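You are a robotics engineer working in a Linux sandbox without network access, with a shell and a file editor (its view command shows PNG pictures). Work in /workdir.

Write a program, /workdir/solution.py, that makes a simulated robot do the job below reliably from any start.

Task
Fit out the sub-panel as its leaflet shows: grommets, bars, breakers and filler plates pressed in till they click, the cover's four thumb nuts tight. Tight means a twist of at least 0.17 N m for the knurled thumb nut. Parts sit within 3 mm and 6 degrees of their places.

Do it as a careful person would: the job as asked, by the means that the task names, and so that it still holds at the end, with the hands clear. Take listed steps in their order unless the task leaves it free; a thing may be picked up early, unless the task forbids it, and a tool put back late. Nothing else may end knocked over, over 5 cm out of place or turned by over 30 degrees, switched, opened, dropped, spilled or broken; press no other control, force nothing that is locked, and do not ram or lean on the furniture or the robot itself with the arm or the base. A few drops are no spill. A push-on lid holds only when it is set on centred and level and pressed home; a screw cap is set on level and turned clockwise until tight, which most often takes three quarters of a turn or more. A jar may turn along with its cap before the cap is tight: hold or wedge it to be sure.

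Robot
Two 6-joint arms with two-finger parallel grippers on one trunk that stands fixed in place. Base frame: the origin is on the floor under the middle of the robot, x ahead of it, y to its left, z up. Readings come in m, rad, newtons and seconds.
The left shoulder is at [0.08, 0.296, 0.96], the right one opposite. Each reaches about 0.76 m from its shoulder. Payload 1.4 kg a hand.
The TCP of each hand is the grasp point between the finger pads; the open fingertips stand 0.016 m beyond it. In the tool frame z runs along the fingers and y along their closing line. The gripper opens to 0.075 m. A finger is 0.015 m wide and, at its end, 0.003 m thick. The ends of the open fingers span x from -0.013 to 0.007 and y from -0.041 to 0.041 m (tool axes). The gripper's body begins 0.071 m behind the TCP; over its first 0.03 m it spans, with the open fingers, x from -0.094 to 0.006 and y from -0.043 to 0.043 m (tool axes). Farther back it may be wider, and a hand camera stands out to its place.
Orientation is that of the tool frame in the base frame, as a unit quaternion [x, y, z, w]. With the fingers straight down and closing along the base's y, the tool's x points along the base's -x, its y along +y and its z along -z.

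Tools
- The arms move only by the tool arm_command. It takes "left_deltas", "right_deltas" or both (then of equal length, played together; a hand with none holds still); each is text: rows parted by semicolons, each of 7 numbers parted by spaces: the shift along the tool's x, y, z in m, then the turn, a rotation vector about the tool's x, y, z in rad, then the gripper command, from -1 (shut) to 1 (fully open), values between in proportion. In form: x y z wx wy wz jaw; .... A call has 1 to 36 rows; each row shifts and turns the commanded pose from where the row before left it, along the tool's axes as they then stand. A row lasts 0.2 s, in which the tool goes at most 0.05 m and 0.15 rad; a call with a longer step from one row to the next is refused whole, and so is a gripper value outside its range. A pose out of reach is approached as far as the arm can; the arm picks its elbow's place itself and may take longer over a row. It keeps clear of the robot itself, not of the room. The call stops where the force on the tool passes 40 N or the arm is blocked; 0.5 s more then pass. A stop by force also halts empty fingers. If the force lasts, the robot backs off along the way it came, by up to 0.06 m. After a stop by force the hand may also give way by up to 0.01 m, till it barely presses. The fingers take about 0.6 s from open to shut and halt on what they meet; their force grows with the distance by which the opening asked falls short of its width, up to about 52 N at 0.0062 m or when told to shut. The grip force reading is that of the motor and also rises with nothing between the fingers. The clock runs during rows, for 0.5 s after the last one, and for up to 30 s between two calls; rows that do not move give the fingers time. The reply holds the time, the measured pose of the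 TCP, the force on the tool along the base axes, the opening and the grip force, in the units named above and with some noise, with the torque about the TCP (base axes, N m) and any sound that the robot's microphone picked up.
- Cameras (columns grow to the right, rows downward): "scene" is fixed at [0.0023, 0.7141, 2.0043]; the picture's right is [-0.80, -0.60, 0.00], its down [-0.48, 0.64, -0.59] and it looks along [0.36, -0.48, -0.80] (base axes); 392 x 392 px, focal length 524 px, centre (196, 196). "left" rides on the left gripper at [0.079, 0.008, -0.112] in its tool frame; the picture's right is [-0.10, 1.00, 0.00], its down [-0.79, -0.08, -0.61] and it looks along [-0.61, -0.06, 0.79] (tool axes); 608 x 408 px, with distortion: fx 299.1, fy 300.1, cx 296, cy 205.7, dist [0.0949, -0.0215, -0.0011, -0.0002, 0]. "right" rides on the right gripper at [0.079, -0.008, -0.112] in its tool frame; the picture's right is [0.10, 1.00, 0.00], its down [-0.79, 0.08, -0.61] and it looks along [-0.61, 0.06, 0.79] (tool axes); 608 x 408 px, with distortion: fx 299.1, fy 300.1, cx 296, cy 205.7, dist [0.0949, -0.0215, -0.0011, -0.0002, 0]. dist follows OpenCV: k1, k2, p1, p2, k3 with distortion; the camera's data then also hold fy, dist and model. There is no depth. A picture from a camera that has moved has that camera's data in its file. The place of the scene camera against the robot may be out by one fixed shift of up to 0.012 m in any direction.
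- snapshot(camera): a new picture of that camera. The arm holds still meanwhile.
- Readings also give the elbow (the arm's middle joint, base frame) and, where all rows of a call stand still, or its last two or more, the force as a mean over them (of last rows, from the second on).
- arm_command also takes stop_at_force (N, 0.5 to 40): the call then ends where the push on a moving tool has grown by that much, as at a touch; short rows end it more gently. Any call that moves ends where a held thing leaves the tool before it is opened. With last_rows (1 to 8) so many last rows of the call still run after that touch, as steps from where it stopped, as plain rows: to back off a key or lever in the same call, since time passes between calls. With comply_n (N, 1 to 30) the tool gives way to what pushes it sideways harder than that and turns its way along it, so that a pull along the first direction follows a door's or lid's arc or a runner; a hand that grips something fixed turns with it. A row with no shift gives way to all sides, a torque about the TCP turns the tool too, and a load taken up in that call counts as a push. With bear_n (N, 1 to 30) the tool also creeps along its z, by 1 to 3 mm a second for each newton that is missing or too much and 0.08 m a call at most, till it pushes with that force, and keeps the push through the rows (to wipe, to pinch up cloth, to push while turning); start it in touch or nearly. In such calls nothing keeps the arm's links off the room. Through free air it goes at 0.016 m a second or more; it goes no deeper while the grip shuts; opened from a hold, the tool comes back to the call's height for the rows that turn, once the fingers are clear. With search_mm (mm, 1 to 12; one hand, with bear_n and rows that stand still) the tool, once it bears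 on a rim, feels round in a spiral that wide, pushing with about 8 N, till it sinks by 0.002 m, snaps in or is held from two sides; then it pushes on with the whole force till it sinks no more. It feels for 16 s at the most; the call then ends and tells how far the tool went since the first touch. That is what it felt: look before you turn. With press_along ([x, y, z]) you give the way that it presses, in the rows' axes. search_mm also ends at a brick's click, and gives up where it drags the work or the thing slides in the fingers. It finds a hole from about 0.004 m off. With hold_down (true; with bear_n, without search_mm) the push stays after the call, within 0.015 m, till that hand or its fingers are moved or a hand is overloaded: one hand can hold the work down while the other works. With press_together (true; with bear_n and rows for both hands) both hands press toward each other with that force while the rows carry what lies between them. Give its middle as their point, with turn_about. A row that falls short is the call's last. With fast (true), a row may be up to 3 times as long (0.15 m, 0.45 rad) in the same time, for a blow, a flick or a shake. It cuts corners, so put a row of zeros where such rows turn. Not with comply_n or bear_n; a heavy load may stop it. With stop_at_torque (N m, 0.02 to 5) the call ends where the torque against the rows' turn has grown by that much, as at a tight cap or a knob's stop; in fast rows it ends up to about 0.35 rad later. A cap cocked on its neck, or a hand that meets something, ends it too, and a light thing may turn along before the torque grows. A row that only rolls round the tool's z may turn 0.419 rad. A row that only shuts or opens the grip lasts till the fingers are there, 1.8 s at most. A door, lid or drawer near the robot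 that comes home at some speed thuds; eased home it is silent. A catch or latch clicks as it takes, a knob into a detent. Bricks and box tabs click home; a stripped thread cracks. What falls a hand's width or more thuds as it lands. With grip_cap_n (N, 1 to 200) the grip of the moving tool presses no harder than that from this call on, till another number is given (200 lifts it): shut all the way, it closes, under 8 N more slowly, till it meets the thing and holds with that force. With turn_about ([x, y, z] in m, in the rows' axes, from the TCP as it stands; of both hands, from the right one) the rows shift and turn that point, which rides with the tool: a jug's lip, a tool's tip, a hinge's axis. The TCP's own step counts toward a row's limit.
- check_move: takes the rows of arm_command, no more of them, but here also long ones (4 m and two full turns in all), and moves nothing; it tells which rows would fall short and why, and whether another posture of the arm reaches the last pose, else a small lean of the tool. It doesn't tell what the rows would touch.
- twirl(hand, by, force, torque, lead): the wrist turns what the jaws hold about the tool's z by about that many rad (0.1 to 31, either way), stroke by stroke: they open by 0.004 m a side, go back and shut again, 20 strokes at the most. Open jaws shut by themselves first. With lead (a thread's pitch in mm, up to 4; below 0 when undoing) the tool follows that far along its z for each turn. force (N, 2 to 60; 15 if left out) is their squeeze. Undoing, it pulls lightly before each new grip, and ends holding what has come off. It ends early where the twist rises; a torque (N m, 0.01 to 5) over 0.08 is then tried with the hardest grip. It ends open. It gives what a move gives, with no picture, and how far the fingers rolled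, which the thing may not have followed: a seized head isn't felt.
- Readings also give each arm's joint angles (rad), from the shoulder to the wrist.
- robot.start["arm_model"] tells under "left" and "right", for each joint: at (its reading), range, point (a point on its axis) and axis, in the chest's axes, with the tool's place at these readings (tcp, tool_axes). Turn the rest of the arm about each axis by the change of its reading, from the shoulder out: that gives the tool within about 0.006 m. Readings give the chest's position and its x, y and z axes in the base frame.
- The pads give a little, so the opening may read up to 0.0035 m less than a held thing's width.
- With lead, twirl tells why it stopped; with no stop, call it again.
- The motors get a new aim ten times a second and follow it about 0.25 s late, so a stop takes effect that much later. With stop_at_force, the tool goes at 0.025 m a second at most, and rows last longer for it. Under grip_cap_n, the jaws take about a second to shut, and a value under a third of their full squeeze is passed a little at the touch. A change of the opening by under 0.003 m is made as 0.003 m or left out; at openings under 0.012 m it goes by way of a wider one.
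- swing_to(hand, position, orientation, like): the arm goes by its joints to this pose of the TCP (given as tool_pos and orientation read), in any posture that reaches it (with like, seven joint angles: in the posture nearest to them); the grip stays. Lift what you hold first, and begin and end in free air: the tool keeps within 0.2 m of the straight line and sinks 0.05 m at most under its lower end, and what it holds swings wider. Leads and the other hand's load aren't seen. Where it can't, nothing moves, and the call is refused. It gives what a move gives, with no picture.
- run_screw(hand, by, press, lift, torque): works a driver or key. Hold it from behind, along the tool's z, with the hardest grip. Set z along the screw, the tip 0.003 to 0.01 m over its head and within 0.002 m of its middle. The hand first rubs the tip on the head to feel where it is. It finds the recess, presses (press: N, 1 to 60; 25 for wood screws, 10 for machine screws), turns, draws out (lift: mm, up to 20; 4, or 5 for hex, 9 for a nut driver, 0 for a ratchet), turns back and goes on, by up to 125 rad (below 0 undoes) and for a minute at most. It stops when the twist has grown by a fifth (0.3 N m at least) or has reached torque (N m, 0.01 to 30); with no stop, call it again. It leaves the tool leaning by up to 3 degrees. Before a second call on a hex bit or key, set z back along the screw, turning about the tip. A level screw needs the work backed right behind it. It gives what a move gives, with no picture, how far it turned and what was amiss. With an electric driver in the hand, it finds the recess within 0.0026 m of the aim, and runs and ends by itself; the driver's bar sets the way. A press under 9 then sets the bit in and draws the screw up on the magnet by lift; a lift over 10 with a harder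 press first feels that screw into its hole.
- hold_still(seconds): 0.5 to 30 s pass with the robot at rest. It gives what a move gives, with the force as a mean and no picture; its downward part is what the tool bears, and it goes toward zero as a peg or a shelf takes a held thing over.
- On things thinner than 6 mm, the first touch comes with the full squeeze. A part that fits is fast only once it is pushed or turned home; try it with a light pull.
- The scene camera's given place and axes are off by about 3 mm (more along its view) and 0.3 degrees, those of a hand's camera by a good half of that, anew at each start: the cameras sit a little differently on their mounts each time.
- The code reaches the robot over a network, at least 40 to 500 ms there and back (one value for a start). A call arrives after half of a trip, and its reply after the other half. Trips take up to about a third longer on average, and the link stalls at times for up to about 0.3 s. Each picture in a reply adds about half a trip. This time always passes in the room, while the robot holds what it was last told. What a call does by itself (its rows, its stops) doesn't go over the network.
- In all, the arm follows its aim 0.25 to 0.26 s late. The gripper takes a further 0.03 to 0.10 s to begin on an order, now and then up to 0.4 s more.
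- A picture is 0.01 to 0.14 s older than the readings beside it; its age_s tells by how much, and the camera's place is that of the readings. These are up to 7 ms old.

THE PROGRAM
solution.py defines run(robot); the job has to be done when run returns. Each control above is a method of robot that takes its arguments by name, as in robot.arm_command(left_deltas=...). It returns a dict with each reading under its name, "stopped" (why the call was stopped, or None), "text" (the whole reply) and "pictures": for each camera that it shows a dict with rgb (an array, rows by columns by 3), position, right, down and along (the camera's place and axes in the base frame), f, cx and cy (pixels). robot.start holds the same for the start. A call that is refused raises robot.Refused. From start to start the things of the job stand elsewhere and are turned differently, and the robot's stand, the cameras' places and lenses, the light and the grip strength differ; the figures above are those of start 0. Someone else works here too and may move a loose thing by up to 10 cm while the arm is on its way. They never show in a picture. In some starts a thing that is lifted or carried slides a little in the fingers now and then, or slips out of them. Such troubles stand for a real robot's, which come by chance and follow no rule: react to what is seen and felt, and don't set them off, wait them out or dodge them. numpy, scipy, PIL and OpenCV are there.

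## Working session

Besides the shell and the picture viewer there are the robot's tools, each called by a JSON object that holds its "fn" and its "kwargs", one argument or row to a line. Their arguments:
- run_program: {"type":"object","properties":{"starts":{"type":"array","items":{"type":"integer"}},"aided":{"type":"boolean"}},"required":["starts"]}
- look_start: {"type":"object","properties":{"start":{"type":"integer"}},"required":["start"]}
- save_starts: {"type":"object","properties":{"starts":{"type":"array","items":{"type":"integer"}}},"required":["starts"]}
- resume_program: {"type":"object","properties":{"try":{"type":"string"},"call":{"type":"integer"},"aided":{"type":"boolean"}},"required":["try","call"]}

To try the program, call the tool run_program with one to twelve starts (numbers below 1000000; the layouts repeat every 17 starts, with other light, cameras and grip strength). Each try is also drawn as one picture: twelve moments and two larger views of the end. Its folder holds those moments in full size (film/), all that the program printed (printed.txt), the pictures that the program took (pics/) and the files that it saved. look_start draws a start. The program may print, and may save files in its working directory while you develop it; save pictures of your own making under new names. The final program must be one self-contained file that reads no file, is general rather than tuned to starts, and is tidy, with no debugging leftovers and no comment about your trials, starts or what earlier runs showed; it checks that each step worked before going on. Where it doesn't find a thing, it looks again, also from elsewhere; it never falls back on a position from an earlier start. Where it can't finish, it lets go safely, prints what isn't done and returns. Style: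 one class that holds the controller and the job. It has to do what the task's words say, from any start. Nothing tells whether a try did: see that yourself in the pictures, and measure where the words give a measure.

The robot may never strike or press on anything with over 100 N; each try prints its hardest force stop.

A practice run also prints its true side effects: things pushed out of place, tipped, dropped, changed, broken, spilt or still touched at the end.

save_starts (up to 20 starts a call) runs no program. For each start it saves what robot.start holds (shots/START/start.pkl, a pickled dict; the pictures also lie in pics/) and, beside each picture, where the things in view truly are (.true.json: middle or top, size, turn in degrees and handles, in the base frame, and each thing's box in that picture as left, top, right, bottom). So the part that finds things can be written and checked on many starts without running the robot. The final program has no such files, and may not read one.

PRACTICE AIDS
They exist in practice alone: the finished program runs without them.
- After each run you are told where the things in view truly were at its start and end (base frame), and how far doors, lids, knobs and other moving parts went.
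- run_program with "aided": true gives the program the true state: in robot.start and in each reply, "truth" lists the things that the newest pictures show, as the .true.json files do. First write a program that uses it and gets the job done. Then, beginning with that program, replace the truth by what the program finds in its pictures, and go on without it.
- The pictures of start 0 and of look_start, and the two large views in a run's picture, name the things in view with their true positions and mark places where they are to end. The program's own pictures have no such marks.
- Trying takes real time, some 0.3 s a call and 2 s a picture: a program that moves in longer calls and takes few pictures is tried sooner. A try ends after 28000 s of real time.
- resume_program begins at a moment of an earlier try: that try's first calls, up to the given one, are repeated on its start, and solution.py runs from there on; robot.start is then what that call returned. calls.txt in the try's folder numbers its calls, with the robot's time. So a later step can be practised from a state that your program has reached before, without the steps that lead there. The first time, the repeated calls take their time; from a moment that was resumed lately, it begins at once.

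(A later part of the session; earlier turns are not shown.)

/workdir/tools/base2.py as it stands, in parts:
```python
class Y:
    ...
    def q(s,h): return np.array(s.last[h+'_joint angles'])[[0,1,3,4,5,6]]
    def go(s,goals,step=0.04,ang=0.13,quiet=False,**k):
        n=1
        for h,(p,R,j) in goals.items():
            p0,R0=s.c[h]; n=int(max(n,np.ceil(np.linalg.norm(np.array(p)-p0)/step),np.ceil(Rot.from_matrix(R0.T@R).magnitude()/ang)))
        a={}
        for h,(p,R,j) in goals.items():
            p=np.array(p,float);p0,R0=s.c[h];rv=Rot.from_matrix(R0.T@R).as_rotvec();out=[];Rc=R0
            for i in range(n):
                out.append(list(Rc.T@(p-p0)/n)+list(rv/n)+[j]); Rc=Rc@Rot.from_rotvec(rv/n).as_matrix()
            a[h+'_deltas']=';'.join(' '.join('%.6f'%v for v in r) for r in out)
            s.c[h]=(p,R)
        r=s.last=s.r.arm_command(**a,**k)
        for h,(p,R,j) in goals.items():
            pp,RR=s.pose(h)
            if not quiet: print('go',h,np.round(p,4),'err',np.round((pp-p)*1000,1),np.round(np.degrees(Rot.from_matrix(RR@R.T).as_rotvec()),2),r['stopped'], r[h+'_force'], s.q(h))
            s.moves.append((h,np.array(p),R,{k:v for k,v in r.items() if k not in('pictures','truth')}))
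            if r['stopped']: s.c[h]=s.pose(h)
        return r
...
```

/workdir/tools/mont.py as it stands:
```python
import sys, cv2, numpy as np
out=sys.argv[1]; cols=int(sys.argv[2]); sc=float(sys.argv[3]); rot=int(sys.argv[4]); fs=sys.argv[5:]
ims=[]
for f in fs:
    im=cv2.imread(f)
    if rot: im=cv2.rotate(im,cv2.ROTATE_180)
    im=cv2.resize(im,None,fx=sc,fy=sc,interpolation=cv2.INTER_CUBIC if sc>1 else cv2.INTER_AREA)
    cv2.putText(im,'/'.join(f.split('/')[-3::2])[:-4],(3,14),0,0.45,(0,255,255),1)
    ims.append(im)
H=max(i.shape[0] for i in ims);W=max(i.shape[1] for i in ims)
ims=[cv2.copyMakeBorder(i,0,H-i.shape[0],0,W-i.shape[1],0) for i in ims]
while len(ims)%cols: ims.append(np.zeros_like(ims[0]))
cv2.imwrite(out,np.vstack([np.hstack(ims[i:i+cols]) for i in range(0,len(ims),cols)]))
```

{"fn": "run_program", "kwargs": {
  "starts": [0,1,2,3,4,5,6,7,8],
  "aided": true
}}

```text
start 0: the program ran to its end; ended at 18 s after 20 calls; force stops 0; side effects: none; picture: runs/005_start0/film.png
truly, at the start (base frame, m): panel cover middle [0.537, -0.443, 0.751], turned -25.0 degrees; cable grommet middle [0.719, 0.04, 0.75], turned -68.0 degrees; cable grommet middle [0.372, 0.213, 0.75], turned 136.0 degrees; cable grommet middle [0.385, -0.12, 0.75], turned 62.0 degrees; neutral bar middle [0.448, 0.191, 0.748], turned -132.0 degrees; ground bar middle [0.44, 0.324, 0.751], turned -96.0 degrees; twenty amp breaker middle [0.617, 0.151, 0.752], turned 1.0 degrees; fifteen amp breaker middle [0.733, 0.221, 0.752], turned 177.0 degrees; fifteen amp breaker middle [0.639, 0.229, 0.752], turned -16.0 degrees; twenty amp breaker middle [0.664, 0.404, 0.752], turned 66.0 degrees; fifteen amp breaker middle [0.499, 0.117, 0.777],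 turned -83.0 degrees; twenty amp breaker middle [0.54, 0.21, 0.777], turned -90.0 degrees; thirty amp breaker middle [0.532, 0.294, 0.777], turned -89.0 degrees; knurled thumb nut middle [0.429, -0.179, 0.747], turned 51.0 degrees; knurled thumb nut middle [0.413, 0.03, 0.747], turned -26.0 degrees; knurled thumb nut middle [0.432, -0.018, 0.747], turned 163.0 degrees
truly, at the end (base frame, m): panel cover middle [0.537, -0.443, 0.751], turned -25.0 degrees; cable grommet middle [0.719, 0.04, 0.75], turned -68.0 degrees; cable grommet middle [0.372, 0.213, 0.75], turned 136.0 degrees; cable grommet middle [0.385, -0.12, 0.75], turned 62.0 degrees; neutral bar middle [0.448, 0.191, 0.748], turned -132.0 degrees; ground bar middle [0.44, 0.324, 0.751], turned -96.0 degrees; twenty amp breaker middle [0.617, 0.151, 0.752], turned 1.0 degrees; fifteen amp breaker middle [0.733, 0.221, 0.752], turned 177.0 degrees; fifteen amp breaker middle [0.639, 0.229, 0.752], turned -16.0 degrees; twenty amp breaker middle [0.664, 0.404, 0.752], turned 66.0 degrees; twenty amp breaker middle [0.54, 0.21, 0.777], turned -90.0 degrees; thirty amp breaker middle [0.532, 0.294, 0.777], turned -89.0 degrees; knurled thumb nut middle [0.429, -0.179, 0.747], turned 51.0 degrees; knurled thumb nut middle [0.413, 0.03, 0.747], turned -26.0 degrees; knurled thumb nut middle [0.432, -0.018, 0.747], turned 163.0 degrees; knurled thumb nut middle [0.518, 0.402, 0.747], turned 35.0 degrees
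go left [0.22 0.3  1.  ] err [ 2.3 -1.5  1.1] [0.   0.   0.34] None [1.5, -0.8, 1.3] [ 0.005 -0.248  1.958  1.431  1.571  0.01 ]
go right [ 0.22 -0.3   1.  ] err [2.3 0.1 0. ] [-0.23 -0.23  0.  ] None [0.9, 0.9, 1.5] [ 0.003 -0.25   1.963  1.426  1.574  0.003]
go left [0.36 0.3  1.02] err [-2.8 -0.8  1.1] [0.   0.13 0.  ] None [-3.5, 0.1, -2.0] [0.002 0.119 1.522 1.33  1.571 0.002]
go right [ 0.36 -0.3   1.02] err [-3.3 -0.4  0.7] [ 0.01 -0.1  -0.11] None [-3.8, 1.1, -2.2] [-0.002  0.112  1.529  1.325  1.571  0.   ]
go left [0.4186 0.3314 1.04  ] err [-3.6 -1.3 -1.9] [ 0.04  0.74 -0.05] None [0.0, -0.6, -0.8] [-0.084  0.117  1.482  1.119  1.573  0.002]
go right [ 0.4186 -0.3314  1.04  ] err [-3.4  1.4 -1.6] [-0.01  0.63  0.41] None [1.0, 0.7, -0.8] [-0.084  0.115  1.484  1.115  1.573 -0.003]
go left [0.3795 0.1837 1.04  ] err [ 0.8 -0.7 -0.1] [0.11 0.35 0.07] None [2.1, -0.1, 1.7] [0.351 0.054 1.545 1.114 1.571 0.002]
go right [ 0.3795 -0.1837  1.04  ] err [ 0.  -1.5 -2.1] [ 0.15  0.54 -0.37] None [0.4, 0.6, -0.8] [0.342 0.047 1.56  1.105 1.566 0.002]
go left [0.2454 0.2251 1.    ] err [ 3.1 -2.4  1.6] [-0.03 -0.15 -0.03] None [0.0, 1.3, -0.2] [ 0.387 -0.141  1.862  1.363  1.571  0.005]
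go right [ 0.2454 -0.2251  1.    ] err [ 2.5 -0.2  0. ] [ 0.38 -0.08 -0.43] None [1.5, 0.5, 1.2] [ 0.374 -0.147  1.873  1.36   1.566 -0.003]
go left [0.3062 0.3434 1.    ] err [-3.4 -0.5 -1.1] [ 0.45  0.44 -0.22] None [-2.2, -0.8, -2.5] [-0.169 -0.002  1.742  1.321  1.58   0.   ]
go right [ 0.3275 -0.0591  1.02  ] err [-1.6 -2.7  0.1] [ 0.11  0.21 -0.47] None [-0.5, -1.0, -1.5] [0.728 0.216 1.417 1.196 1.569 0.007]
go right [ 0.48 -0.3   1.04] err [-1.7  0.   4.6] [-0.29 -0.41  0.37] None [-3.0, 0.1, -0.1] [ 0.002 -0.016  1.773  0.539  1.573 -0.007]

start 1: the program ran to its end; ended at 15 s after 20 calls; force stops 0; side effects: none; picture: runs/005_start1/film.png
truly, at the start (base frame, m): panel cover middle [0.541, -0.464, 0.751], turned 168.0 degrees; cable grommet middle [0.438, 0.075, 0.75], turned -162.0 degrees; cable grommet middle [0.497, -0.276, 0.75], turned -122.0 degrees; cable grommet middle [0.438, 0.021, 0.75], turned 97.0 degrees; neutral bar middle [0.416, 0.396, 0.748], turned 175.0 degrees; ground bar middle [0.423, 0.309, 0.748], turned -90.0 degrees; twenty amp breaker middle [0.705, 0.142, 0.752], turned -139.0 degrees; fifteen amp breaker middle [0.672, 0.217, 0.752], turned -64.0 degrees; fifteen amp breaker middle [0.529, 0.233, 0.752], turned 28.0 degrees; twenty amp breaker middle [0.66, 0.413, 0.752], turned 117.0 degrees; fifteen amp breaker middle [0.562, 0.139, 0.752], turned 119.0 degrees; twenty amp breaker middle [0.632, 0.309, 0.752], turned -89.0 degrees; thirty amp breaker middle [0.446, 0.193, 0.766], turned -14.0 degrees; knurled thumb nut middle [0.409, -0.071, 0.747], turned 126.0 degrees; knurled thumb nut middle [0.394, -0.171, 0.747], turned -132.0 degrees; knurled thumb nut middle [0.352, -0.242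, 0.747], turned -113.0 degrees
truly, at the end (base frame, m): panel cover middle [0.541, -0.464, 0.751], turned 168.0 degrees; cable grommet middle [0.438, 0.075, 0.75], turned -162.0 degrees; cable grommet middle [0.497, -0.276, 0.75], turned -122.0 degrees; cable grommet middle [0.438, 0.021, 0.75], turned 97.0 degrees; neutral bar middle [0.416, 0.396, 0.748], turned 175.0 degrees; ground bar middle [0.423, 0.309, 0.748], turned -90.0 degrees; twenty amp breaker middle [0.705, 0.142, 0.752], turned -139.0 degrees; fifteen amp breaker middle [0.672, 0.217, 0.752], turned -64.0 degrees; fifteen amp breaker middle [0.529, 0.233, 0.752], turned 28.0 degrees; twenty amp breaker middle [0.66, 0.413, 0.752], turned 117.0 degrees; fifteen amp breaker middle [0.562, 0.139, 0.752], turned 119.0 degrees; twenty amp breaker middle [0.632, 0.309, 0.752], turned -89.0 degrees; thirty amp breaker middle [0.446, 0.193, 0.766], turned -14.0 degrees; knurled thumb nut middle [0.409, -0.071, 0.747], turned 126.0 degrees; knurled thumb nut middle [0.394, -0.171, 0.747], turned -132.0 degrees; knurled thumb nut middle [0.352, -0.242, 0.747], turned -113.0 degrees
go left [0.22 0.3  1.  ] err [ 3.2 -0.4  1. ] [ 0.11 -0.34  0.34] None [0.2, -0.4, 0.2] [ 0.002 -0.248  1.957  1.428  1.573  0.007]
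go right [ 0.22 -0.3   1.  ] err [ 4.  -0.7 -0.2] [-0.57 -0.23 -0.23] None [1.8, 1.0, 1.3] [ 0.003 -0.246  1.96   1.421  1.581  0.007]
go left [0.36 0.3  1.02] err [-4.7  1.3 -2. ] [ 0.24  0.24 -0.09] None [-4.4, -0.4, -2.1] [-0.002  0.11   1.543  1.319  1.573 -0.005]
go right [ 0.36 -0.3   1.02] err [-1.8  0.3  0.5] [ 0.03  0.24 -0.34] None [-4.1, -0.4, -2.8] [0.002 0.122 1.518 1.33  1.573 0.005]
go left [0.4186 0.3314 1.04  ] err [-2.3 -0.7 -1.4] [ 0.11  0.49 -0.27] None [-2.8, -0.7, -2.5] [-0.086  0.119  1.478  1.115  1.573 -0.003]
go right [ 0.4186 -0.3314  1.04  ] err [-2.9  1.2 -2.9] [-0.04  0.96  0.05] None [-3.5, 0.4, -2.8] [-0.084  0.122  1.48   1.119  1.574  0.002]
go left [0.3795 0.1837 1.04  ] err [1.9 0.4 0.8] [-0.   -0.11 -0.29] None [-0.2, 1.1, 0.9] [ 0.346  0.049  1.548  1.105  1.567 -0.009]
go right [ 0.3795 -0.1837  1.04  ] err [ 0.   0.7 -0.7] [ 0.01  0.26 -0.05] None [-0.6, -1.1, -2.3] [0.351 0.049 1.553 1.108 1.571 0.002]
go left [0.2454 0.2251 1.    ] err [4.1 0.  2.5] [-0.23 -0.58 -0.15] None [2.6, 0.0, 2.0] [ 0.379 -0.147  1.862  1.363  1.571 -0.007]
go right [ 0.2454 -0.2251  1.    ] err [ 4.  -1.   1.4] [ 0.13 -0.01 -0.43] None [3.6, 0.2, 1.7] [ 0.372 -0.14   1.862  1.365  1.569 -0.005]
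go left [0.3062 0.3434 1.    ] err [-1.8 -0.6 -0.5] [ 0.24  0.3  -0.22] None [0.3, -0.4, 0.7] [-0.169  0.002  1.735  1.323  1.578  0.002]
go right [ 0.3275 -0.0591  1.02  ] err [-2.1 -3.3 -0.3] [ 0.22  0.39 -0.81] None [-2.4, -2.0, -3.0] [0.726 0.215 1.422 1.194 1.566 0.009]
go right [ 0.48 -0.3   1.04] err [0.4 0.5 6.1] [-0.66 -0.52  0.08] None [-1.9, 0.9, -0.6] [ 0.007 -0.007  1.761  0.541  1.581 -0.005]

start 2: the program ran to its end; ended at 15 s after 20 calls; force stops 0; side effects: none; picture: runs/005_start2/film.png
truly, at the start (base frame, m): panel cover middle [0.442, -0.499, 0.751], turned -1.0 degrees; cable grommet middle [0.292, 0.105, 0.75], turned 69.0 degrees; cable grommet middle [0.306, 0.001, 0.75], turned -5.0 degrees; cable grommet middle [0.323, -0.123, 0.75], turned -52.0 degrees; neutral bar middle [0.345, 0.133, 0.748], turned -93.0 degrees; ground bar middle [0.392, 0.204, 0.748], turned 89.0 degrees; twenty amp breaker middle [0.549, 0.107, 0.777], turned -85.0 degrees; fifteen amp breaker middle [0.552, 0.16, 0.777], turned -90.0 degrees; fifteen amp breaker middle [0.541, 0.247, 0.752], turned 180.0 degrees; twenty amp breaker middle [0.607, 0.357, 0.752], turned 12.0 degrees; fifteen amp breaker middle [0.413, 0.087, 0.777], turned -55.0 degrees; twenty amp breaker middle [0.443, 0.217, 0.752], turned -13.0 degrees; thirty amp breaker middle [0.313, 0.249, 0.766], turned -19.0 degrees; knurled thumb nut middle [0.307, -0.308, 0.747], turned -167.0 degrees; knurled thumb nut middle [0.324, -0.068, 0.747], turned 82.0 degrees; knurled thumb nut middle [0.588, -0.331, 0.747], turned -12.0 degrees
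truly, at the end (base frame, m): panel cover middle [0.442, -0.499, 0.751], turned -1.0 degrees; cable grommet middle [0.292, 0.105, 0.75], turned 69.0 degrees; cable grommet middle [0.306, 0.001, 0.75], turned -5.0 degrees; cable grommet middle [0.323, -0.123, 0.75], turned -52.0 degrees; neutral bar middle [0.345, 0.133, 0.748], turned -93.0 degrees; ground bar middle [0.392, 0.204, 0.748], turned 89.0 degrees; twenty amp breaker middle [0.549, 0.107, 0.777], turned -85.0 degrees; fifteen amp breaker middle [0.552, 0.16, 0.777], turned -90.0 degrees; fifteen amp breaker middle [0.541, 0.247, 0.752], turned 180.0 degrees; twenty amp breaker middle [0.607, 0.357, 0.752], turned 12.0 degrees; fifteen amp breaker middle [0.413, 0.087, 0.777], turned -55.0 degrees; twenty amp breaker middle [0.443, 0.217, 0.752], turned -13.0 degrees; thirty amp breaker middle [0.313, 0.249, 0.766], turned -19.0 degrees; knurled thumb nut middle [0.307, -0.308, 0.747], turned -167.0 degrees; knurled thumb nut middle [0.324, -0.068, 0.747], turned 82.0 degrees; knurled thumb nut middle [0.588, -0.331, 0.747], turned -12.0 degrees
go left [0.22 0.3  1.  ] err [ 2.8 -0.3  0.4] [ 0.46 -0.34  0.23] None [2.8, -0.7, 1.0] [ 0.005 -0.25   1.96   1.426  1.578  0.009]
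go right [ 0.22 -0.3   1.  ] err [ 3.  -0.1 -0.1] [-0.46 -0.34 -0.11] None [2.0, 0.8, 2.0] [ 0.005 -0.25   1.963  1.422  1.58   0.007]
go left [0.36 0.3  1.02] err [-2.5 -1.  -0.1] [ 0.02  0.24 -0.23] None [-3.7, -0.9, -3.5] [0.003 0.12  1.524 1.328 1.571 0.   ]
go right [ 0.36 -0.3   1.02] err [-2.1 -1.2  0.9] [-0.1   0.13 -0.12] None [-3.1, 0.6, -2.9] [-0.003  0.12   1.52   1.33   1.573  0.   ]
go left [0.4186 0.3314 1.04  ] err [-1.1 -0.6  1. ] [ 0.12  0.16 -0.28] None [1.4, -0.4, 1.0] [-0.084  0.12   1.47   1.119  1.573 -0.003]
go right [ 0.4186 -0.3314  1.04  ] err [-2.9 -0.5 -2.9] [-0.06  0.85  0.16] None [1.0, 0.9, -0.8] [-0.087  0.122  1.478  1.119  1.573 -0.003]
go left [0.3795 0.1837 1.04  ] err [-0.1  0.8 -1.3] [-0.08  0.27 -0.2 ] None [2.9, -1.2, 1.6] [ 0.344  0.045  1.56   1.103  1.564 -0.007]
go right [ 0.3795 -0.1837  1.04  ] err [-0.8 -0.5 -0.8] [0.01 0.49 0.31] None [-2.9, -0.6, -3.0] [ 0.347  0.045  1.557  1.11   1.566 -0.003]
go left [0.2454 0.2251 1.    ] err [3.6 0.2 0.9] [-0.05 -0.26  0.08] None [2.8, -0.7, 1.7] [ 0.379 -0.143  1.868  1.361  1.571 -0.005]
go right [ 0.2454 -0.2251  1.    ] err [3.3 1.1 0.6] [ 0.19 -0.35 -0.21] None [2.7, 0.3, 1.4] [ 0.384 -0.145  1.868  1.36   1.573  0.002]
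go left [0.3062 0.3434 1.    ] err [-2.4 -0.   1. ] [ 0.24  0.42 -0.46] None [-3.2, -0.9, -1.5] [-0.171  0.003  1.728  1.33   1.576 -0.005]
go right [ 0.3275 -0.0591  1.02  ] err [-1.6 -1.8  0.2] [ 0.1   0.18 -0.33] None [-2.8, -4.8, -2.4] [0.731 0.22  1.414 1.197 1.569 0.005]
go right [ 0.48 -0.3   1.04] err [-0.9  0.7  2.4] [-0.31 -0.31 -0.14] None [2.3, 0.1, 2.6] [ 0.005 -0.012  1.78   0.531  1.58   0.   ]

start 3: the program ran to its end; ended at 14 s after 20 calls; force stops 0; side effects: none; picture: runs/005_start3/film.png
truly, at the start (base frame, m): panel cover middle [0.525, -0.555, 0.751], turned -89.0 degrees; cable grommet middle [0.258, -0.146, 0.75], turned -67.0 degrees; cable grommet middle [0.307, -0.413, 0.75], turned -76.0 degrees; cable grommet middle [0.32, -0.252, 0.75], turned 82.0 degrees; neutral bar middle [0.309, 0.313, 0.748], turned -71.0 degrees; ground bar middle [0.398, 0.297, 0.748], turned 92.0 degrees; twenty amp breaker middle [0.609, -0.038, 0.777], turned -175.0 degrees; fifteen amp breaker middle [0.554, 0.11, 0.752], turned -136.0 degrees; fifteen amp breaker middle [0.364, 0.216, 0.752], turned 123.0 degrees; twenty amp breaker middle [0.587, 0.232, 0.752], turned 14.0 degrees; fifteen amp breaker middle [0.427, 0.108, 0.752], turned -12.0 degrees; twenty amp breaker middle [0.484, 0.322, 0.752], turned 90.0 degrees; thirty amp breaker middle [0.462, 0.237, 0.766], turned 49.0 degrees; knurled thumb nut middle [0.316, -0.106, 0.747], turned -117.0 degrees; knurled thumb nut middle [0.373, -0.531, 0.747], turned 87.0 degrees; knurled thumb nut middle [0.32, -0.482, 0.747], turned 33.0 degrees
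truly, at the end (base frame, m): panel cover middle [0.525, -0.555, 0.751], turned -89.0 degrees; cable grommet middle [0.258, -0.146, 0.75], turned -67.0 degrees; cable grommet middle [0.307, -0.413, 0.75], turned -76.0 degrees; cable grommet middle [0.32, -0.252, 0.75], turned 82.0 degrees; neutral bar middle [0.309, 0.313, 0.748], turned -71.0 degrees; ground bar middle [0.398, 0.297, 0.748], turned 92.0 degrees; twenty amp breaker middle [0.609, -0.038, 0.777], turned -175.0 degrees; fifteen amp breaker middle [0.554, 0.11, 0.752], turned -136.0 degrees; fifteen amp breaker middle [0.364, 0.216, 0.752], turned 123.0 degrees; twenty amp breaker middle [0.587, 0.232, 0.752], turned 14.0 degrees; fifteen amp breaker middle [0.427, 0.108, 0.752], turned -12.0 degrees; twenty amp breaker middle [0.484, 0.322, 0.752], turned 90.0 degrees; thirty amp breaker middle [0.462, 0.237, 0.766], turned 49.0 degrees; knurled thumb nut middle [0.316, -0.106, 0.747], turned -117.0 degrees; knurled thumb nut middle [0.373, -0.531, 0.747], turned 87.0 degrees; knurled thumb nut middle [0.32, -0.482, 0.747], turned 33.0 degrees
go left [0.22 0.3  1.  ] err [-0.2  0.2  0.3] [0.23 0.   0.46] None [1.8, -1.1, 1.3] [ 0.    -0.257  1.967  1.431  1.574  0.007]
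go right [ 0.22 -0.3   1.  ] err [ 0.8 -1.3  0.5] [-0.57  0.34 -0.34] None [2.1, 0.8, 2.1] [ 0.    -0.248  1.96   1.433  1.581  0.003]
go left [0.36 0.3  1.02] err [-4.6  1.7  0.5] [0.11 0.48 0.01] None [-2.6, 0.0, -2.5] [-0.003  0.115  1.527  1.333  1.573 -0.005]
go right [ 0.36 -0.3   1.02] err [-3.  -0.8 -0.9] [-0.24  0.48  0.09] None [0.7, 0.4, 0.3] [-0.002  0.12   1.525  1.33   1.574 -0.002]
go left [0.4186 0.3314 1.04  ] err [-2.6  0.3  0.4] [ 0.06  0.49 -0.05] None [0.8, 0.9, 1.1] [-0.087  0.12   1.47   1.124  1.571 -0.002]
go right [ 0.4186 -0.3314  1.04  ] err [-3.4 -0.6 -2.5] [-0.18  0.86  0.14] None [-3.0, 1.1, -2.9] [-0.089  0.12   1.478  1.121  1.573 -0.005]
go left [0.3795 0.1837 1.04  ] err [0.  1.5 1.2] [ 0.03  0.11 -0.3 ] None [1.9, -0.9, 1.3] [ 0.344  0.044  1.552  1.112  1.567 -0.009]
go right [ 0.3795 -0.1837  1.04  ] err [ 1.1 -1.1 -2. ] [-0.05  0.36  0.18] None [0.6, 0.0, -0.1] [ 0.344  0.052  1.555  1.107  1.567 -0.007]
go left [0.2454 0.2251 1.    ] err [4.  0.5 2. ] [-0.   -0.62 -0.03] None [2.0, -1.5, 1.6] [ 0.379 -0.148  1.866  1.361  1.573 -0.007]
go right [ 0.2454 -0.2251  1.    ] err [0.3 0.3 0.9] [-0.08 -0.17  0.03] None [3.4, 1.2, 1.6] [ 0.386 -0.154  1.876  1.365  1.573  0.002]
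go left [0.3062 0.3434 1.    ] err [-1.8 -1.  -1.3] [0.1  0.4  0.12] None [-3.6, -0.5, -2.3] [-0.171  0.003  1.737  1.321  1.574  0.005]
go right [ 0.3275 -0.0591  1.02  ] err [-2.7 -3.1  0.3] [ 0.05  0.42 -0.57] None [-2.9, -3.1, -2.8] [0.73  0.216 1.415 1.201 1.567 0.009]
go right [ 0.48 -0.3   1.04] err [-2.9 -1.   2.7] [-0.36 -0.16 -0.04] None [-2.3, -0.1, -0.3] [ 0.    -0.016  1.78   0.538  1.574 -0.005]

start 4: the program ran to its end; ended at 13 s after 20 calls; force stops 0; side effects: none; picture: runs/005_start4/film.png
truly, at the start (base frame, m): panel cover middle [0.492, -0.384, 0.751], turned -172.0 degrees; cable grommet middle [0.465, 0.358, 0.75], turned 116.0 degrees; cable grommet middle [0.376, -0.19, 0.75], turned -99.0 degrees; cable grommet middle [0.316, 0.028, 0.75], turned -155.0 degrees; neutral bar middle [0.432, 0.191, 0.748], turned 52.0 degrees; ground bar middle [0.321, 0.428, 0.748], turned 50.0 degrees; twenty amp breaker middle [0.606, 0.179, 0.777], turned -105.0 degrees; fifteen amp breaker middle [0.634, 0.282, 0.752], turned -112.0 degrees; fifteen amp breaker middle [0.591, 0.448, 0.752], turned -93.0 degrees; twenty amp breaker middle [0.605, 0.374, 0.777], turned -101.0 degrees; fifteen amp breaker middle [0.531, 0.197, 0.752], turned -83.0 degrees; twenty amp breaker middle [0.49, 0.26, 0.777], turned -90.0 degrees; thirty amp breaker middle [0.478, 0.467, 0.766], turned -86.0 degrees; knurled thumb nut middle [0.37, -0.14, 0.747], turned 73.0 degrees; knurled thumb nut middle [0.33, -0.046, 0.747], turned -106.0 degrees; knurled thumb nut middle [0.316, -0.138, 0.747], turned 151.0 degrees
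truly, at the end (base frame, m): panel cover middle [0.492, -0.384, 0.751], turned -172.0 degrees; cable grommet middle [0.465, 0.358, 0.75], turned 116.0 degrees; cable grommet middle [0.376, -0.19, 0.75], turned -99.0 degrees; cable grommet middle [0.316, 0.028, 0.75], turned -155.0 degrees; neutral bar middle [0.432, 0.191, 0.748], turned 52.0 degrees; ground bar middle [0.321, 0.428, 0.748], turned 50.0 degrees; twenty amp breaker middle [0.606, 0.179, 0.777], turned -105.0 degrees; fifteen amp breaker middle [0.634, 0.282, 0.752], turned -112.0 degrees; fifteen amp breaker middle [0.591, 0.448, 0.752], turned -93.0 degrees; twenty amp breaker middle [0.605, 0.374, 0.777], turned -101.0 degrees; fifteen amp breaker middle [0.531, 0.197, 0.752], turned -83.0 degrees; twenty amp breaker middle [0.49, 0.26, 0.777], turned -90.0 degrees; thirty amp breaker middle [0.478, 0.467, 0.766], turned -86.0 degrees; knurled thumb nut middle [0.37, -0.14, 0.747], turned 73.0 degrees; knurled thumb nut middle [0.33, -0.046, 0.747], turned -106.0 degrees; knurled thumb nut middle [0.316, -0.138, 0.747], turned 151.0 degrees
go left [0.22 0.3  1.  ] err [ 0.9  1.1 -0.1] [0.34 0.11 0.11] None [2.2, -0.9, 2.3] [ 0.    -0.251  1.967  1.428  1.578  0.002]
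go right [ 0.22 -0.3   1.  ] err [ 2.  -1.2  0.3] [-0.46 -0.57 -0.23] None [0.6, -0.1, -0.3] [ 0.    -0.258  1.967  1.422  1.58   0.003]
go left [0.36 0.3  1.02] err [-0.8  0.3 -2.2] [-0.01  0.24  0.11] None [-3.0, 0.3, -2.5] [0.    0.124 1.527 1.319 1.571 0.002]
go right [ 0.36 -0.3   1.02] err [-6.6 -2.5  1.8] [-0.09  0.24 -0.24] None [-3.4, -0.5, -2.8] [-0.007  0.106  1.532  1.335  1.571 -0.003]
go left [0.4186 0.3314 1.04  ] err [-1.7 -1.4 -2.1] [-0.16  0.84 -0.21] None [-0.5, -0.2, -1.3] [-0.086  0.126  1.473  1.121  1.569  0.   ]
go right [ 0.4186 -0.3314  1.04  ] err [-5.4  0.7 -0.6] [-0.18  0.75  0.14] None [-3.1, 0.9, -2.8] [-0.086  0.112  1.484  1.122  1.576 -0.002]
go left [0.3795 0.1837 1.04  ] err [-1.4 -2.6 -0.6] [-0.39  0.44 -0.27] None [-0.7, 1.1, -1.0] [0.354 0.047 1.555 1.11  1.564 0.002]
go right [ 0.3795 -0.1837  1.04  ] err [-0.9  0.6 -1.6] [-0.03  0.25  0.17] None [3.6, 0.5, 1.8] [ 0.349  0.044  1.562  1.103  1.567 -0.002]
go left [0.2454 0.2251 1.    ] err [ 2.9 -2.3  1.9] [-0.   -0.04 -0.15] None [2.5, -1.0, 2.2] [ 0.389 -0.14   1.859  1.368  1.571  0.002]
go right [ 0.2454 -0.2251  1.    ] err [ 3.5 -0.5  0.3] [ 0.26 -0.1  -0.21] None [2.2, 0.0, 1.1] [ 0.374 -0.143  1.869  1.361  1.567 -0.007]
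go left [0.3062 0.3434 1.    ] err [-4.4 -1.6  0.4] [ 0.37  0.08 -0.22] None [-3.2, -1.4, -2.7] [-0.168 -0.012  1.745  1.321  1.578  0.002]
go right [ 0.3275 -0.0591  1.02  ] err [-4.  -2.2  1. ] [ 0.29  0.26 -0.19] None [-3.6, -3.7, -3.6] [0.733 0.211 1.421 1.197 1.567 0.005]
go right [ 0.48 -0.3   1.04] err [-0.6 -2.3  6.1] [-0.72 -0.67 -0.07] None [0.3, 0.4, 1.3] [-0.002 -0.014  1.77   0.538  1.578 -0.01 ]

start 5: the program ran to its end; ended at 19 s after 20 calls; force stops 0; side effects: none; picture: runs/005_start5/film.png
truly, at the start (base frame, m): panel cover middle [0.477, -0.501, 0.751], turned -178.0 degrees; cable grommet middle [0.386, -0.194, 0.75], turned 140.0 degrees; cable grommet middle [0.296, 0.294, 0.75], turned 104.0 degrees; cable grommet middle [0.335, -0.263, 0.75], turned 128.0 degrees; neutral bar middle [0.348, 0.212, 0.748], turned 171.0 degrees; ground bar middle [0.588, 0.311, 0.748], turned -99.0 degrees; twenty amp breaker middle [0.65, 0.232, 0.752], turned 61.0 degrees; fifteen amp breaker middle [0.657, 0.317, 0.752], turned 136.0 degrees; fifteen amp breaker middle [0.424, 0.158, 0.752], turned -116.0 degrees; twenty amp breaker middle [0.378, 0.344, 0.752], turned 119.0 degrees; fifteen amp breaker middle [0.513, 0.095, 0.752], turned 89.0 degrees; twenty amp breaker middle [0.561, 0.17, 0.752], turned -135.0 degrees; thirty amp breaker middle [0.504, 0.268, 0.766], turned 66.0 degrees; knurled thumb nut middle [0.349, -0.089, 0.747], turned -118.0 degrees; knurled thumb nut middle [0.307, -0.019, 0.747], turned 178.0 degrees; knurled thumb nut middle [0.471, -0.322, 0.747], turned -103.0 degrees
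truly, at the end (base frame, m): panel cover middle [0.477, -0.501, 0.751], turned -178.0 degrees; cable grommet middle [0.386, -0.194, 0.75], turned 140.0 degrees; cable grommet middle [0.296, 0.294, 0.75], turned 104.0 degrees; cable grommet middle [0.335, -0.263, 0.75], turned 128.0 degrees; neutral bar middle [0.348, 0.212, 0.748], turned 171.0 degrees; ground bar middle [0.588, 0.311, 0.748], turned -99.0 degrees; twenty amp breaker middle [0.65, 0.232, 0.752], turned 61.0 degrees; fifteen amp breaker middle [0.657, 0.317, 0.752], turned 136.0 degrees; fifteen amp breaker middle [0.424, 0.158, 0.752], turned -116.0 degrees; twenty amp breaker middle [0.378, 0.344, 0.752], turned 119.0 degrees; twenty amp breaker middle [0.561, 0.17, 0.752], turned -135.0 degrees; thirty amp breaker middle [0.504, 0.268, 0.766], turned 66.0 degrees; knurled thumb nut middle [0.349, -0.089, 0.747], turned -118.0 degrees; knurled thumb nut middle [0.307, -0.019, 0.747], turned 178.0 degrees; knurled thumb nut middle [0.471, -0.322, 0.747], turned -103.0 degrees; knurled thumb nut middle [0.424, -0.325, 0.747], turned 159.0 degrees
go left [0.22 0.3  1.  ] err [ 5.8  0.5 -0.2] [-0.11 -0.34  0.  ] None [2.2, 0.6, 2.3] [-0.003 -0.239  1.955  1.421  1.569 -0.003]
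go right [ 0.22 -0.3   1.  ] err [ 5.9  0.5 -1.3] [-0.11 -0.11 -0.11] None [1.3, 0.6, 2.1] [ 0.003 -0.236  1.957  1.419  1.573  0.005]
go left [0.36 0.3  1.02] err [-3.4 -0.6  1.6] [0.   0.13 0.  ] None [-4.6, -0.2, -2.5] [0.002 0.113 1.524 1.332 1.571 0.002]
go right [ 0.36 -0.3   1.02] err [-0.4  1.7 -2.4] [ 0.12  0.02 -0.1 ] None [-4.7, -0.4, -2.2] [0.003 0.122 1.531 1.314 1.569 0.007]
go left [0.4186 0.3314 1.04  ] err [-3.  -1.6 -1. ] [ 0.01  0.74 -0.41] None [-2.7, -1.0, -2.6] [-0.084  0.12   1.475  1.122  1.571 -0.003]
go right [ 0.4186 -0.3314  1.04  ] err [-2.5 -0.3 -3.4] [0.05 0.85 0.19] None [-1.1, 1.0, -1.0] [-0.089  0.124  1.48   1.117  1.569 -0.005]
go left [0.3795 0.1837 1.04  ] err [-0.9 -2.7 -1. ] [ 0.05  0.36 -0.18] None [2.5, -0.4, 1.0] [0.356 0.049 1.555 1.108 1.571 0.005]
go right [ 0.3795 -0.1837  1.04  ] err [ 0.5  0.1 -0.1] [ 0.01  0.26 -0.05] None [1.6, 0.4, -0.3] [0.347 0.051 1.55  1.108 1.569 0.   ]
go left [0.2454 0.2251 1.    ] err [ 1.6 -0.6  1.3] [-0.33 -0.44  0.32] None [1.0, 0.3, -0.4] [ 0.38  -0.154  1.873  1.36   1.569  0.002]
go right [ 0.2454 -0.2251  1.    ] err [3.2 2.3 0.7] [ 0.03 -0.14 -0.21] None [-0.9, -0.1, -0.9] [ 0.386 -0.14   1.864  1.361  1.571  0.005]
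go left [0.3062 0.3434 1.    ] err [-0.9 -1.2 -2. ] [ 0.02  0.29 -0.58] None [0.0, 0.6, -0.4] [-0.169  0.005  1.738  1.316  1.573 -0.005]
go right [ 0.3275 -0.0591  1.02  ] err [-1.3 -3.7  2.5] [ 0.13  0.21 -0.58] None [-2.8, -2.7, -2.3] [0.726 0.216 1.407 1.204 1.567 0.003]
go right [ 0.48 -0.3   1.04] err [-2.8 -1.7  2.4] [-0.71 -0.16  0.19] None [-0.7, -0.8, -0.1] [ 0.    -0.017  1.784  0.534  1.576 -0.01 ]

start 6: the program ran to its end; ended at 13 s after 20 calls; force stops 0; side effects: none; picture: runs/005_start6/film.png
truly, at the start (base frame, m): panel cover middle [0.368, -0.357, 0.751], turned 13.0 degrees; cable grommet middle [0.32, 0.493, 0.75], turned 137.0 degrees; cable grommet middle [0.289, -0.171, 0.75], turned 81.0 degrees; cable grommet middle [0.204, 0.077, 0.75], turned -67.0 degrees; neutral bar middle [0.323, 0.344, 0.748], turned 103.0 degrees; ground bar middle [0.421, 0.469, 0.748], turned 134.0 degrees; twenty amp breaker middle [0.506, 0.194, 0.777], turned -121.0 degrees; fifteen amp breaker middle [0.482, 0.257, 0.777], turned -95.0 degrees; fifteen amp breaker middle [0.527, 0.34, 0.752], turned -112.0 degrees; twenty amp breaker middle [0.529, 0.443, 0.752], turned -160.0 degrees; fifteen amp breaker middle [0.242, 0.015, 0.752], turned 56.0 degrees; twenty amp breaker middle [0.285, 0.192, 0.752], turned 32.0 degrees; thirty amp breaker middle [0.408, 0.349, 0.766], turned 82.0 degrees; knurled thumb nut middle [0.287, -0.036, 0.747], turned 99.0 degrees; knurled thumb nut middle [0.202, -0.048, 0.747], turned -14.0 degrees; knurled thumb nut middle [0.256, 0.101, 0.747], turned 64.0 degrees
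truly, at the end (base frame, m): panel cover middle [0.368, -0.357, 0.751], turned 13.0 degrees; cable grommet middle [0.32, 0.493, 0.75], turned 137.0 degrees; cable grommet middle [0.289, -0.171, 0.75], turned 81.0 degrees; cable grommet middle [0.204, 0.077, 0.75], turned -67.0 degrees; neutral bar middle [0.323, 0.344, 0.748], turned 103.0 degrees; ground bar middle [0.421, 0.469, 0.748], turned 134.0 degrees; twenty amp breaker middle [0.506, 0.194, 0.777], turned -121.0 degrees; fifteen amp breaker middle [0.482, 0.257, 0.777], turned -95.0 degrees; fifteen amp breaker middle [0.527, 0.34, 0.752], turned -112.0 degrees; twenty amp breaker middle [0.529, 0.443, 0.752], turned -160.0 degrees; fifteen amp breaker middle [0.242, 0.015, 0.752], turned 56.0 degrees; twenty amp breaker middle [0.285, 0.192, 0.752], turned 32.0 degrees; thirty amp breaker middle [0.408, 0.349, 0.766], turned 82.0 degrees; knurled thumb nut middle [0.287, -0.036, 0.747], turned 99.0 degrees; knurled thumb nut middle [0.209, -0.148, 0.747], turned 167.0 degrees; knurled thumb nut middle [0.202, -0.048, 0.747], turned -14.0 degrees
go left [0.22 0.3  1.  ] err [ 2.7 -0.5  0.1] [ 0.23 -0.46 -0.23] None [3.1, -1.6, 0.4] [ 0.005 -0.253  1.963  1.422  1.574  0.002]
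go right [ 0.22 -0.3   1.  ] err [ 2.1 -0.6  2.8] [-0.34 -0.11 -0.23] None [1.6, 0.1, 0.9] [ 0.003 -0.248  1.951  1.436  1.578  0.009]
go left [0.36 0.3  1.02] err [-2.3  0.1 -1.5] [ 0.24  0.48 -0.09] None [1.3, -0.5, -0.6] [0.002 0.122 1.525 1.326 1.576 0.002]
go right [ 0.36 -0.3   1.02] err [-6.2  0.2 -0.5] [-0.09  0.36 -0.24] None [-3.2, 0.0, -1.5] [0.002 0.108 1.538 1.328 1.573 0.005]
go left [0.4186 0.3314 1.04  ] err [-0.3 -0.9 -2.7] [ 0.2   0.39 -0.14] None [1.5, -0.5, 0.7] [-0.082  0.124  1.478  1.11   1.576  0.   ]
go right [ 0.4186 -0.3314  1.04  ] err [-3.1  2.9 -0.2] [0.04 0.62 0.19] None [-2.3, 0.3, -2.2] [-0.08   0.119  1.475  1.122  1.573  0.003]
go left [0.3795 0.1837 1.04  ] err [ 0.3 -1.4 -1.4] [-0.06  0.24 -0.32] None [-0.9, -0.8, -0.1] [ 0.353  0.049  1.557  1.103  1.567 -0.002]
go right [ 0.3795 -0.1837  1.04  ] err [-1.3  1.4  0.7] [0.34 0.07 0.25] None [0.0, 0.7, 0.1] [0.351 0.042 1.555 1.108 1.564 0.   ]
go left [0.2454 0.2251 1.    ] err [ 2.4 -0.8  1.7] [ 0.05 -0.4  -0.26] None [2.3, -1.1, 1.1] [ 0.387 -0.148  1.868  1.363  1.574 -0.003]
go right [ 0.2454 -0.2251  1.    ] err [ 3.2 -1.9  1.1] [-0.04 -0.39  0.03] None [3.4, 0.1, 2.4] [ 0.374 -0.148  1.871  1.361  1.573 -0.01 ]
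go left [0.3062 0.3434 1.    ] err [-2.2 -2.1  0.1] [ 0.25  0.19 -0.35] None [-3.0, -1.9, -2.9] [-0.164  0.     1.735  1.323  1.576  0.003]
go right [ 0.3275 -0.0591  1.02  ] err [-2.8 -3.4  0.6] [ 0.14  0.46 -0.44] None [-3.4, -3.6, -3.0] [0.728 0.213 1.419 1.199 1.567 0.007]
go right [ 0.48 -0.3   1.04] err [-1.   0.2  1.9] [-0.3  -0.31  0.12] None [2.5, -0.1, 1.3] [ 0.003 -0.012  1.78   0.531  1.576 -0.002]

start 7: the program ran to its end; ended at 16 s after 20 calls; force stops 0; side effects: none; picture: runs/005_start7/film.png
truly, at the start (base frame, m): panel cover middle [0.474, -0.455, 0.751], turned 128.0 degrees; cable grommet middle [0.342, 0.259, 0.75], turned -112.0 degrees; cable grommet middle [0.345, -0.056, 0.75], turned -122.0 degrees; cable grommet middle [0.321, 0.039, 0.75], turned 33.0 degrees; neutral bar middle [0.384, 0.175, 0.751], turned -77.0 degrees; ground bar middle [0.427, 0.254, 0.748], turned 180.0 degrees; twenty amp breaker middle [0.634, 0.135, 0.752], turned 103.0 degrees; fifteen amp breaker middle [0.63, 0.214, 0.752], turned 108.0 degrees; fifteen amp breaker middle [0.401, 0.404, 0.752], turned 107.0 degrees; twenty amp breaker middle [0.668, 0.048, 0.777], turned 168.0 degrees; fifteen amp breaker middle [0.47, 0.141, 0.777], turned -100.0 degrees; twenty amp breaker middle [0.524, 0.221, 0.752], turned 1.0 degrees; thirty amp breaker middle [0.613, 0.383, 0.766], turned 177.0 degrees; knurled thumb nut middle [0.379, 0.083, 0.747], turned -164.0 degrees; knurled thumb nut middle [0.383, 0.002, 0.747], turned -105.0 degrees; knurled thumb nut middle [0.352, -0.143, 0.747], turned 125.0 degrees
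truly, at the end (base frame, m): panel cover middle [0.474, -0.455, 0.751], turned 128.0 degrees; cable grommet middle [0.342, 0.259, 0.75], turned -112.0 degrees; cable grommet middle [0.345, -0.056, 0.75], turned -122.0 degrees; cable grommet middle [0.321, 0.039, 0.75], turned 33.0 degrees; neutral bar middle [0.384, 0.175, 0.751], turned -77.0 degrees; ground bar middle [0.427, 0.254, 0.748], turned 180.0 degrees; twenty amp breaker middle [0.634, 0.135, 0.752], turned 103.0 degrees; fifteen amp breaker middle [0.63, 0.214, 0.752], turned 108.0 degrees; fifteen amp breaker middle [0.401, 0.404, 0.752], turned 107.0 degrees; twenty amp breaker middle [0.668, 0.048, 0.777], turned 168.0 degrees; twenty amp breaker middle [0.524, 0.221, 0.752], turned 1.0 degrees; thirty amp breaker middle [0.613, 0.383, 0.766], turned 177.0 degrees; knurled thumb nut middle [0.379, 0.083, 0.747], turned -164.0 degrees; knurled thumb nut middle [0.383, 0.002, 0.747], turned -105.0 degrees; knurled thumb nut middle [0.352, -0.143, 0.747], turned 125.0 degrees; knurled thumb nut middle [0.424, 0.312, 0.747], turned 156.0 degrees
go left [0.22 0.3  1.  ] err [2.  0.9 0.5] [0.34 0.   0.23] None [2.1, -1.2, 0.9] [-0.002 -0.248  1.962  1.429  1.576  0.003]
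go right [ 0.22 -0.3   1.  ] err [ 2.7 -2.4  1.7] [-0.57 -0.57 -0.11] None [2.2, 0.4, 1.4] [-0.003 -0.255  1.958  1.428  1.581  0.   ]
go left [0.36 0.3  1.02] err [-0.9 -2.3  1.1] [-0.01 -0.21  0.11] None [-3.9, -0.3, -2.6] [0.007 0.119 1.52  1.325 1.573 0.009]
go right [ 0.36 -0.3   1.02] err [-3.5 -1.6  0.1] [-0.33  0.24 -0.14] None [-2.3, 0.2, -1.1] [-0.003  0.113  1.529  1.326  1.576 -0.002]
go left [0.4186 0.3314 1.04  ] err [-1.1 -4.  -1.8] [-0.1   0.73 -0.44] None [-0.9, -0.6, -0.9] [-0.077  0.126  1.471  1.119  1.571  0.003]
go right [ 0.4186 -0.3314  1.04  ] err [-3.6 -0.1 -2.2] [-0.23  0.86  0.36] None [-2.7, 0.5, -2.8] [-0.087  0.119  1.48   1.119  1.573 -0.007]
go left [0.3795 0.1837 1.04  ] err [ 0.6  0.1 -0.1] [-0.03  0.4   0.75] None [2.7, -0.3, 2.0] [0.347 0.052 1.548 1.112 1.574 0.012]
go right [ 0.3795 -0.1837  1.04  ] err [ 1.  -3.6 -1.4] [-0.27  0.24 -0.36] None [0.9, -1.0, -0.1] [ 0.339  0.047  1.559  1.105  1.571 -0.005]
go left [0.2454 0.2251 1.    ] err [3.1 1.2 0.6] [0.12 0.06 0.33] None [1.5, 1.8, 1.0] [ 0.375 -0.14   1.866  1.367  1.573 -0.003]
go right [ 0.2454 -0.2251  1.    ] err [ 0.8  2.7 -2.3] [ 0.26 -0.1  -0.21] None [0.7, 0.1, 1.5] [ 0.391 -0.148  1.885  1.351  1.567  0.009]
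go left [0.3062 0.3434 1.    ] err [-0.9  1.3  0.9] [ 0.26  0.19 -0.57] None [-1.8, -0.8, -1.0] [-0.175  0.003  1.728  1.325  1.574 -0.012]
go right [ 0.3275 -0.0591  1.02  ] err [-3.3 -4.1  1.6] [ 0.01  0.17 -0.49] None [-2.9, -2.9, -2.5] [0.73  0.208 1.421 1.199 1.571 0.005]
go right [ 0.48 -0.3   1.04] err [-2.8 -2.   5.6] [-0.56 -0.31  0.13] None [0.2, 0.3, 0.8] [-0.002 -0.019  1.773  0.545  1.574 -0.01 ]

start 8: the program ran to its end; ended at 19 s after 20 calls; force stops 0; side effects: none; picture: runs/005_start8/film.png
truly, at the start (base frame, m): panel cover middle [0.425, -0.414, 0.751], turned 172.0 degrees; cable grommet middle [0.394, 0.187, 0.75], turned -28.0 degrees; cable grommet middle [0.273, 0.123, 0.75], turned -82.0 degrees; cable grommet middle [0.353, -0.231, 0.75], turned 169.0 degrees; neutral bar middle [0.339, 0.216, 0.751], turned -76.0 degrees; ground bar middle [0.598, 0.468, 0.748], turned 138.0 degrees; twenty amp breaker middle [0.453, 0.377, 0.752], turned 87.0 degrees; fifteen amp breaker middle [0.601, 0.233, 0.752], turned -102.0 degrees; fifteen amp breaker middle [0.575, 0.352, 0.752], turned 169.0 degrees; twenty amp breaker middle [0.416, 0.456, 0.777], turned 63.0 degrees; fifteen amp breaker middle [0.477, 0.178, 0.777], turned -84.0 degrees; twenty amp breaker middle [0.313, 0.433, 0.752], turned -12.0 degrees; thirty amp breaker middle [0.454, 0.274, 0.766], turned -38.0 degrees; knurled thumb nut middle [0.293, 0.062, 0.747], turned -58.0 degrees; knurled thumb nut middle [0.321, -0.096, 0.747], turned -54.0 degrees; knurled thumb nut middle [0.292, -0.025, 0.747], turned 90.0 degrees
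truly, at the end (base frame, m): panel cover middle [0.425, -0.414, 0.751], turned 172.0 degrees; cable grommet middle [0.394, 0.187, 0.75], turned -28.0 degrees; cable grommet middle [0.273, 0.123, 0.75], turned -82.0 degrees; cable grommet middle [0.353, -0.231, 0.75], turned 169.0 degrees; neutral bar middle [0.339, 0.216, 0.751], turned -76.0 degrees; ground bar middle [0.598, 0.468, 0.748], turned 138.0 degrees; twenty amp breaker middle [0.453, 0.377, 0.752], turned 87.0 degrees; fifteen amp breaker middle [0.601, 0.233, 0.752], turned -102.0 degrees; fifteen amp breaker middle [0.575, 0.352, 0.752], turned 169.0 degrees; twenty amp breaker middle [0.416, 0.456, 0.777], turned 63.0 degrees; fifteen amp breaker middle [0.477, 0.178, 0.777], turned -84.0 degrees; twenty amp breaker middle [0.313, 0.433, 0.752], turned -12.0 degrees; thirty amp breaker middle [0.454, 0.274, 0.766], turned -38.0 degrees; knurled thumb nut middle [0.293, 0.062, 0.747], turned -58.0 degrees; knurled thumb nut middle [0.321, -0.096, 0.747], turned -54.0 degrees; knurled thumb nut middle [0.292, -0.025, 0.747], turned 90.0 degrees
go left [0.22 0.3  1.  ] err [ 1.7  0.1 -0.5] [ 0.23 -0.34 -0.11] None [1.6, -0.2, 1.8] [ 0.005 -0.255  1.969  1.424  1.576  0.003]
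go right [ 0.22 -0.3   1.  ] err [ 2.6 -0.4  0.2] [-0.69 -0.57  0.  ] None [1.7, 1.6, 1.4] [ 0.007 -0.255  1.965  1.421  1.583  0.007]
go left [0.36 0.3  1.02] err [-3.5 -0.3  0. ] [ 0.24  0.36 -0.09] None [-3.6, -0.1, -2.4] [0.003 0.119 1.524 1.332 1.574 0.   ]
go right [ 0.36 -0.3   1.02] err [-2.8 -0.3  0.2] [-0.35  0.24  0.08] None [-2.4, -1.3, -2.2] [0.002 0.117 1.525 1.328 1.576 0.   ]
go left [0.4186 0.3314 1.04  ] err [-1.7 -1.3 -0.5] [ 0.22  0.39 -0.25] None [1.6, -0.1, 0.2] [-0.082  0.12   1.475  1.117  1.574 -0.003]
go right [ 0.4186 -0.3314  1.04  ] err [-3.3  0.9 -0.7] [-0.07  0.63  0.17] None [-4.2, 0.9, -2.4] [-0.086  0.119  1.477  1.122  1.573 -0.002]
go left [0.3795 0.1837 1.04  ] err [-0.4 -0.6 -1.3] [ 0.01  0.26 -0.06] None [1.9, -1.1, 1.1] [0.351 0.047 1.557 1.107 1.571 0.002]
go right [ 0.3795 -0.1837  1.04  ] err [ 0.6 -1.4 -1.5] [-0.07  0.38 -0.31] None [1.9, 0.8, 0.4] [ 0.344  0.049  1.557  1.107  1.567 -0.002]
go left [0.2454 0.2251 1.    ] err [ 2.  -0.1  0.8] [-0.17 -0.24  0.08] None [0.7, 0.9, 0.3] [ 0.38  -0.148  1.873  1.361  1.569 -0.002]
go right [ 0.2454 -0.2251  1.    ] err [ 1.9  0.9 -0.3] [ 0.33  0.15 -0.2 ] None [2.6, -0.3, 0.4] [ 0.38  -0.143  1.873  1.361  1.566  0.   ]
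go left [0.3062 0.3434 1.    ] err [-2.4 -0.5  0.1] [ 0.14  0.18 -0.35] None [-2.8, -1.1, -1.9] [-0.171 -0.002  1.737  1.323  1.574 -0.003]
go right [ 0.3275 -0.0591  1.02  ] err [-2.  -2.4  1. ] [-0.02  0.28 -0.59] None [1.2, 0.8, 1.8] [0.73  0.218 1.412 1.201 1.569 0.007]
go right [ 0.48 -0.3   1.04] err [-0.5  0.4  3.9] [-0.21 -0.41 -0.09] None [-1.3, 0.4, 0.5] [ 0.002 -0.01   1.773  0.534  1.576  0.   ]
```

```bash
ls /workdir/runs
```

```text
002_start1
003_start0
004_start0
005_start0
005_start1
005_start2
005_start3
005_start4
005_start5
005_start6
005_start7
005_start8
```

```bash
cd /workdir; sed -i 's/quiet=False/quiet=True/' tools/base2.py solution.py; python3 tools/mont.py v/a.png 3 0.8 1 $(ls runs/005_start2/pics/*.png | tail -n +4 | grep -v scene)
```

```text
(no output)
```

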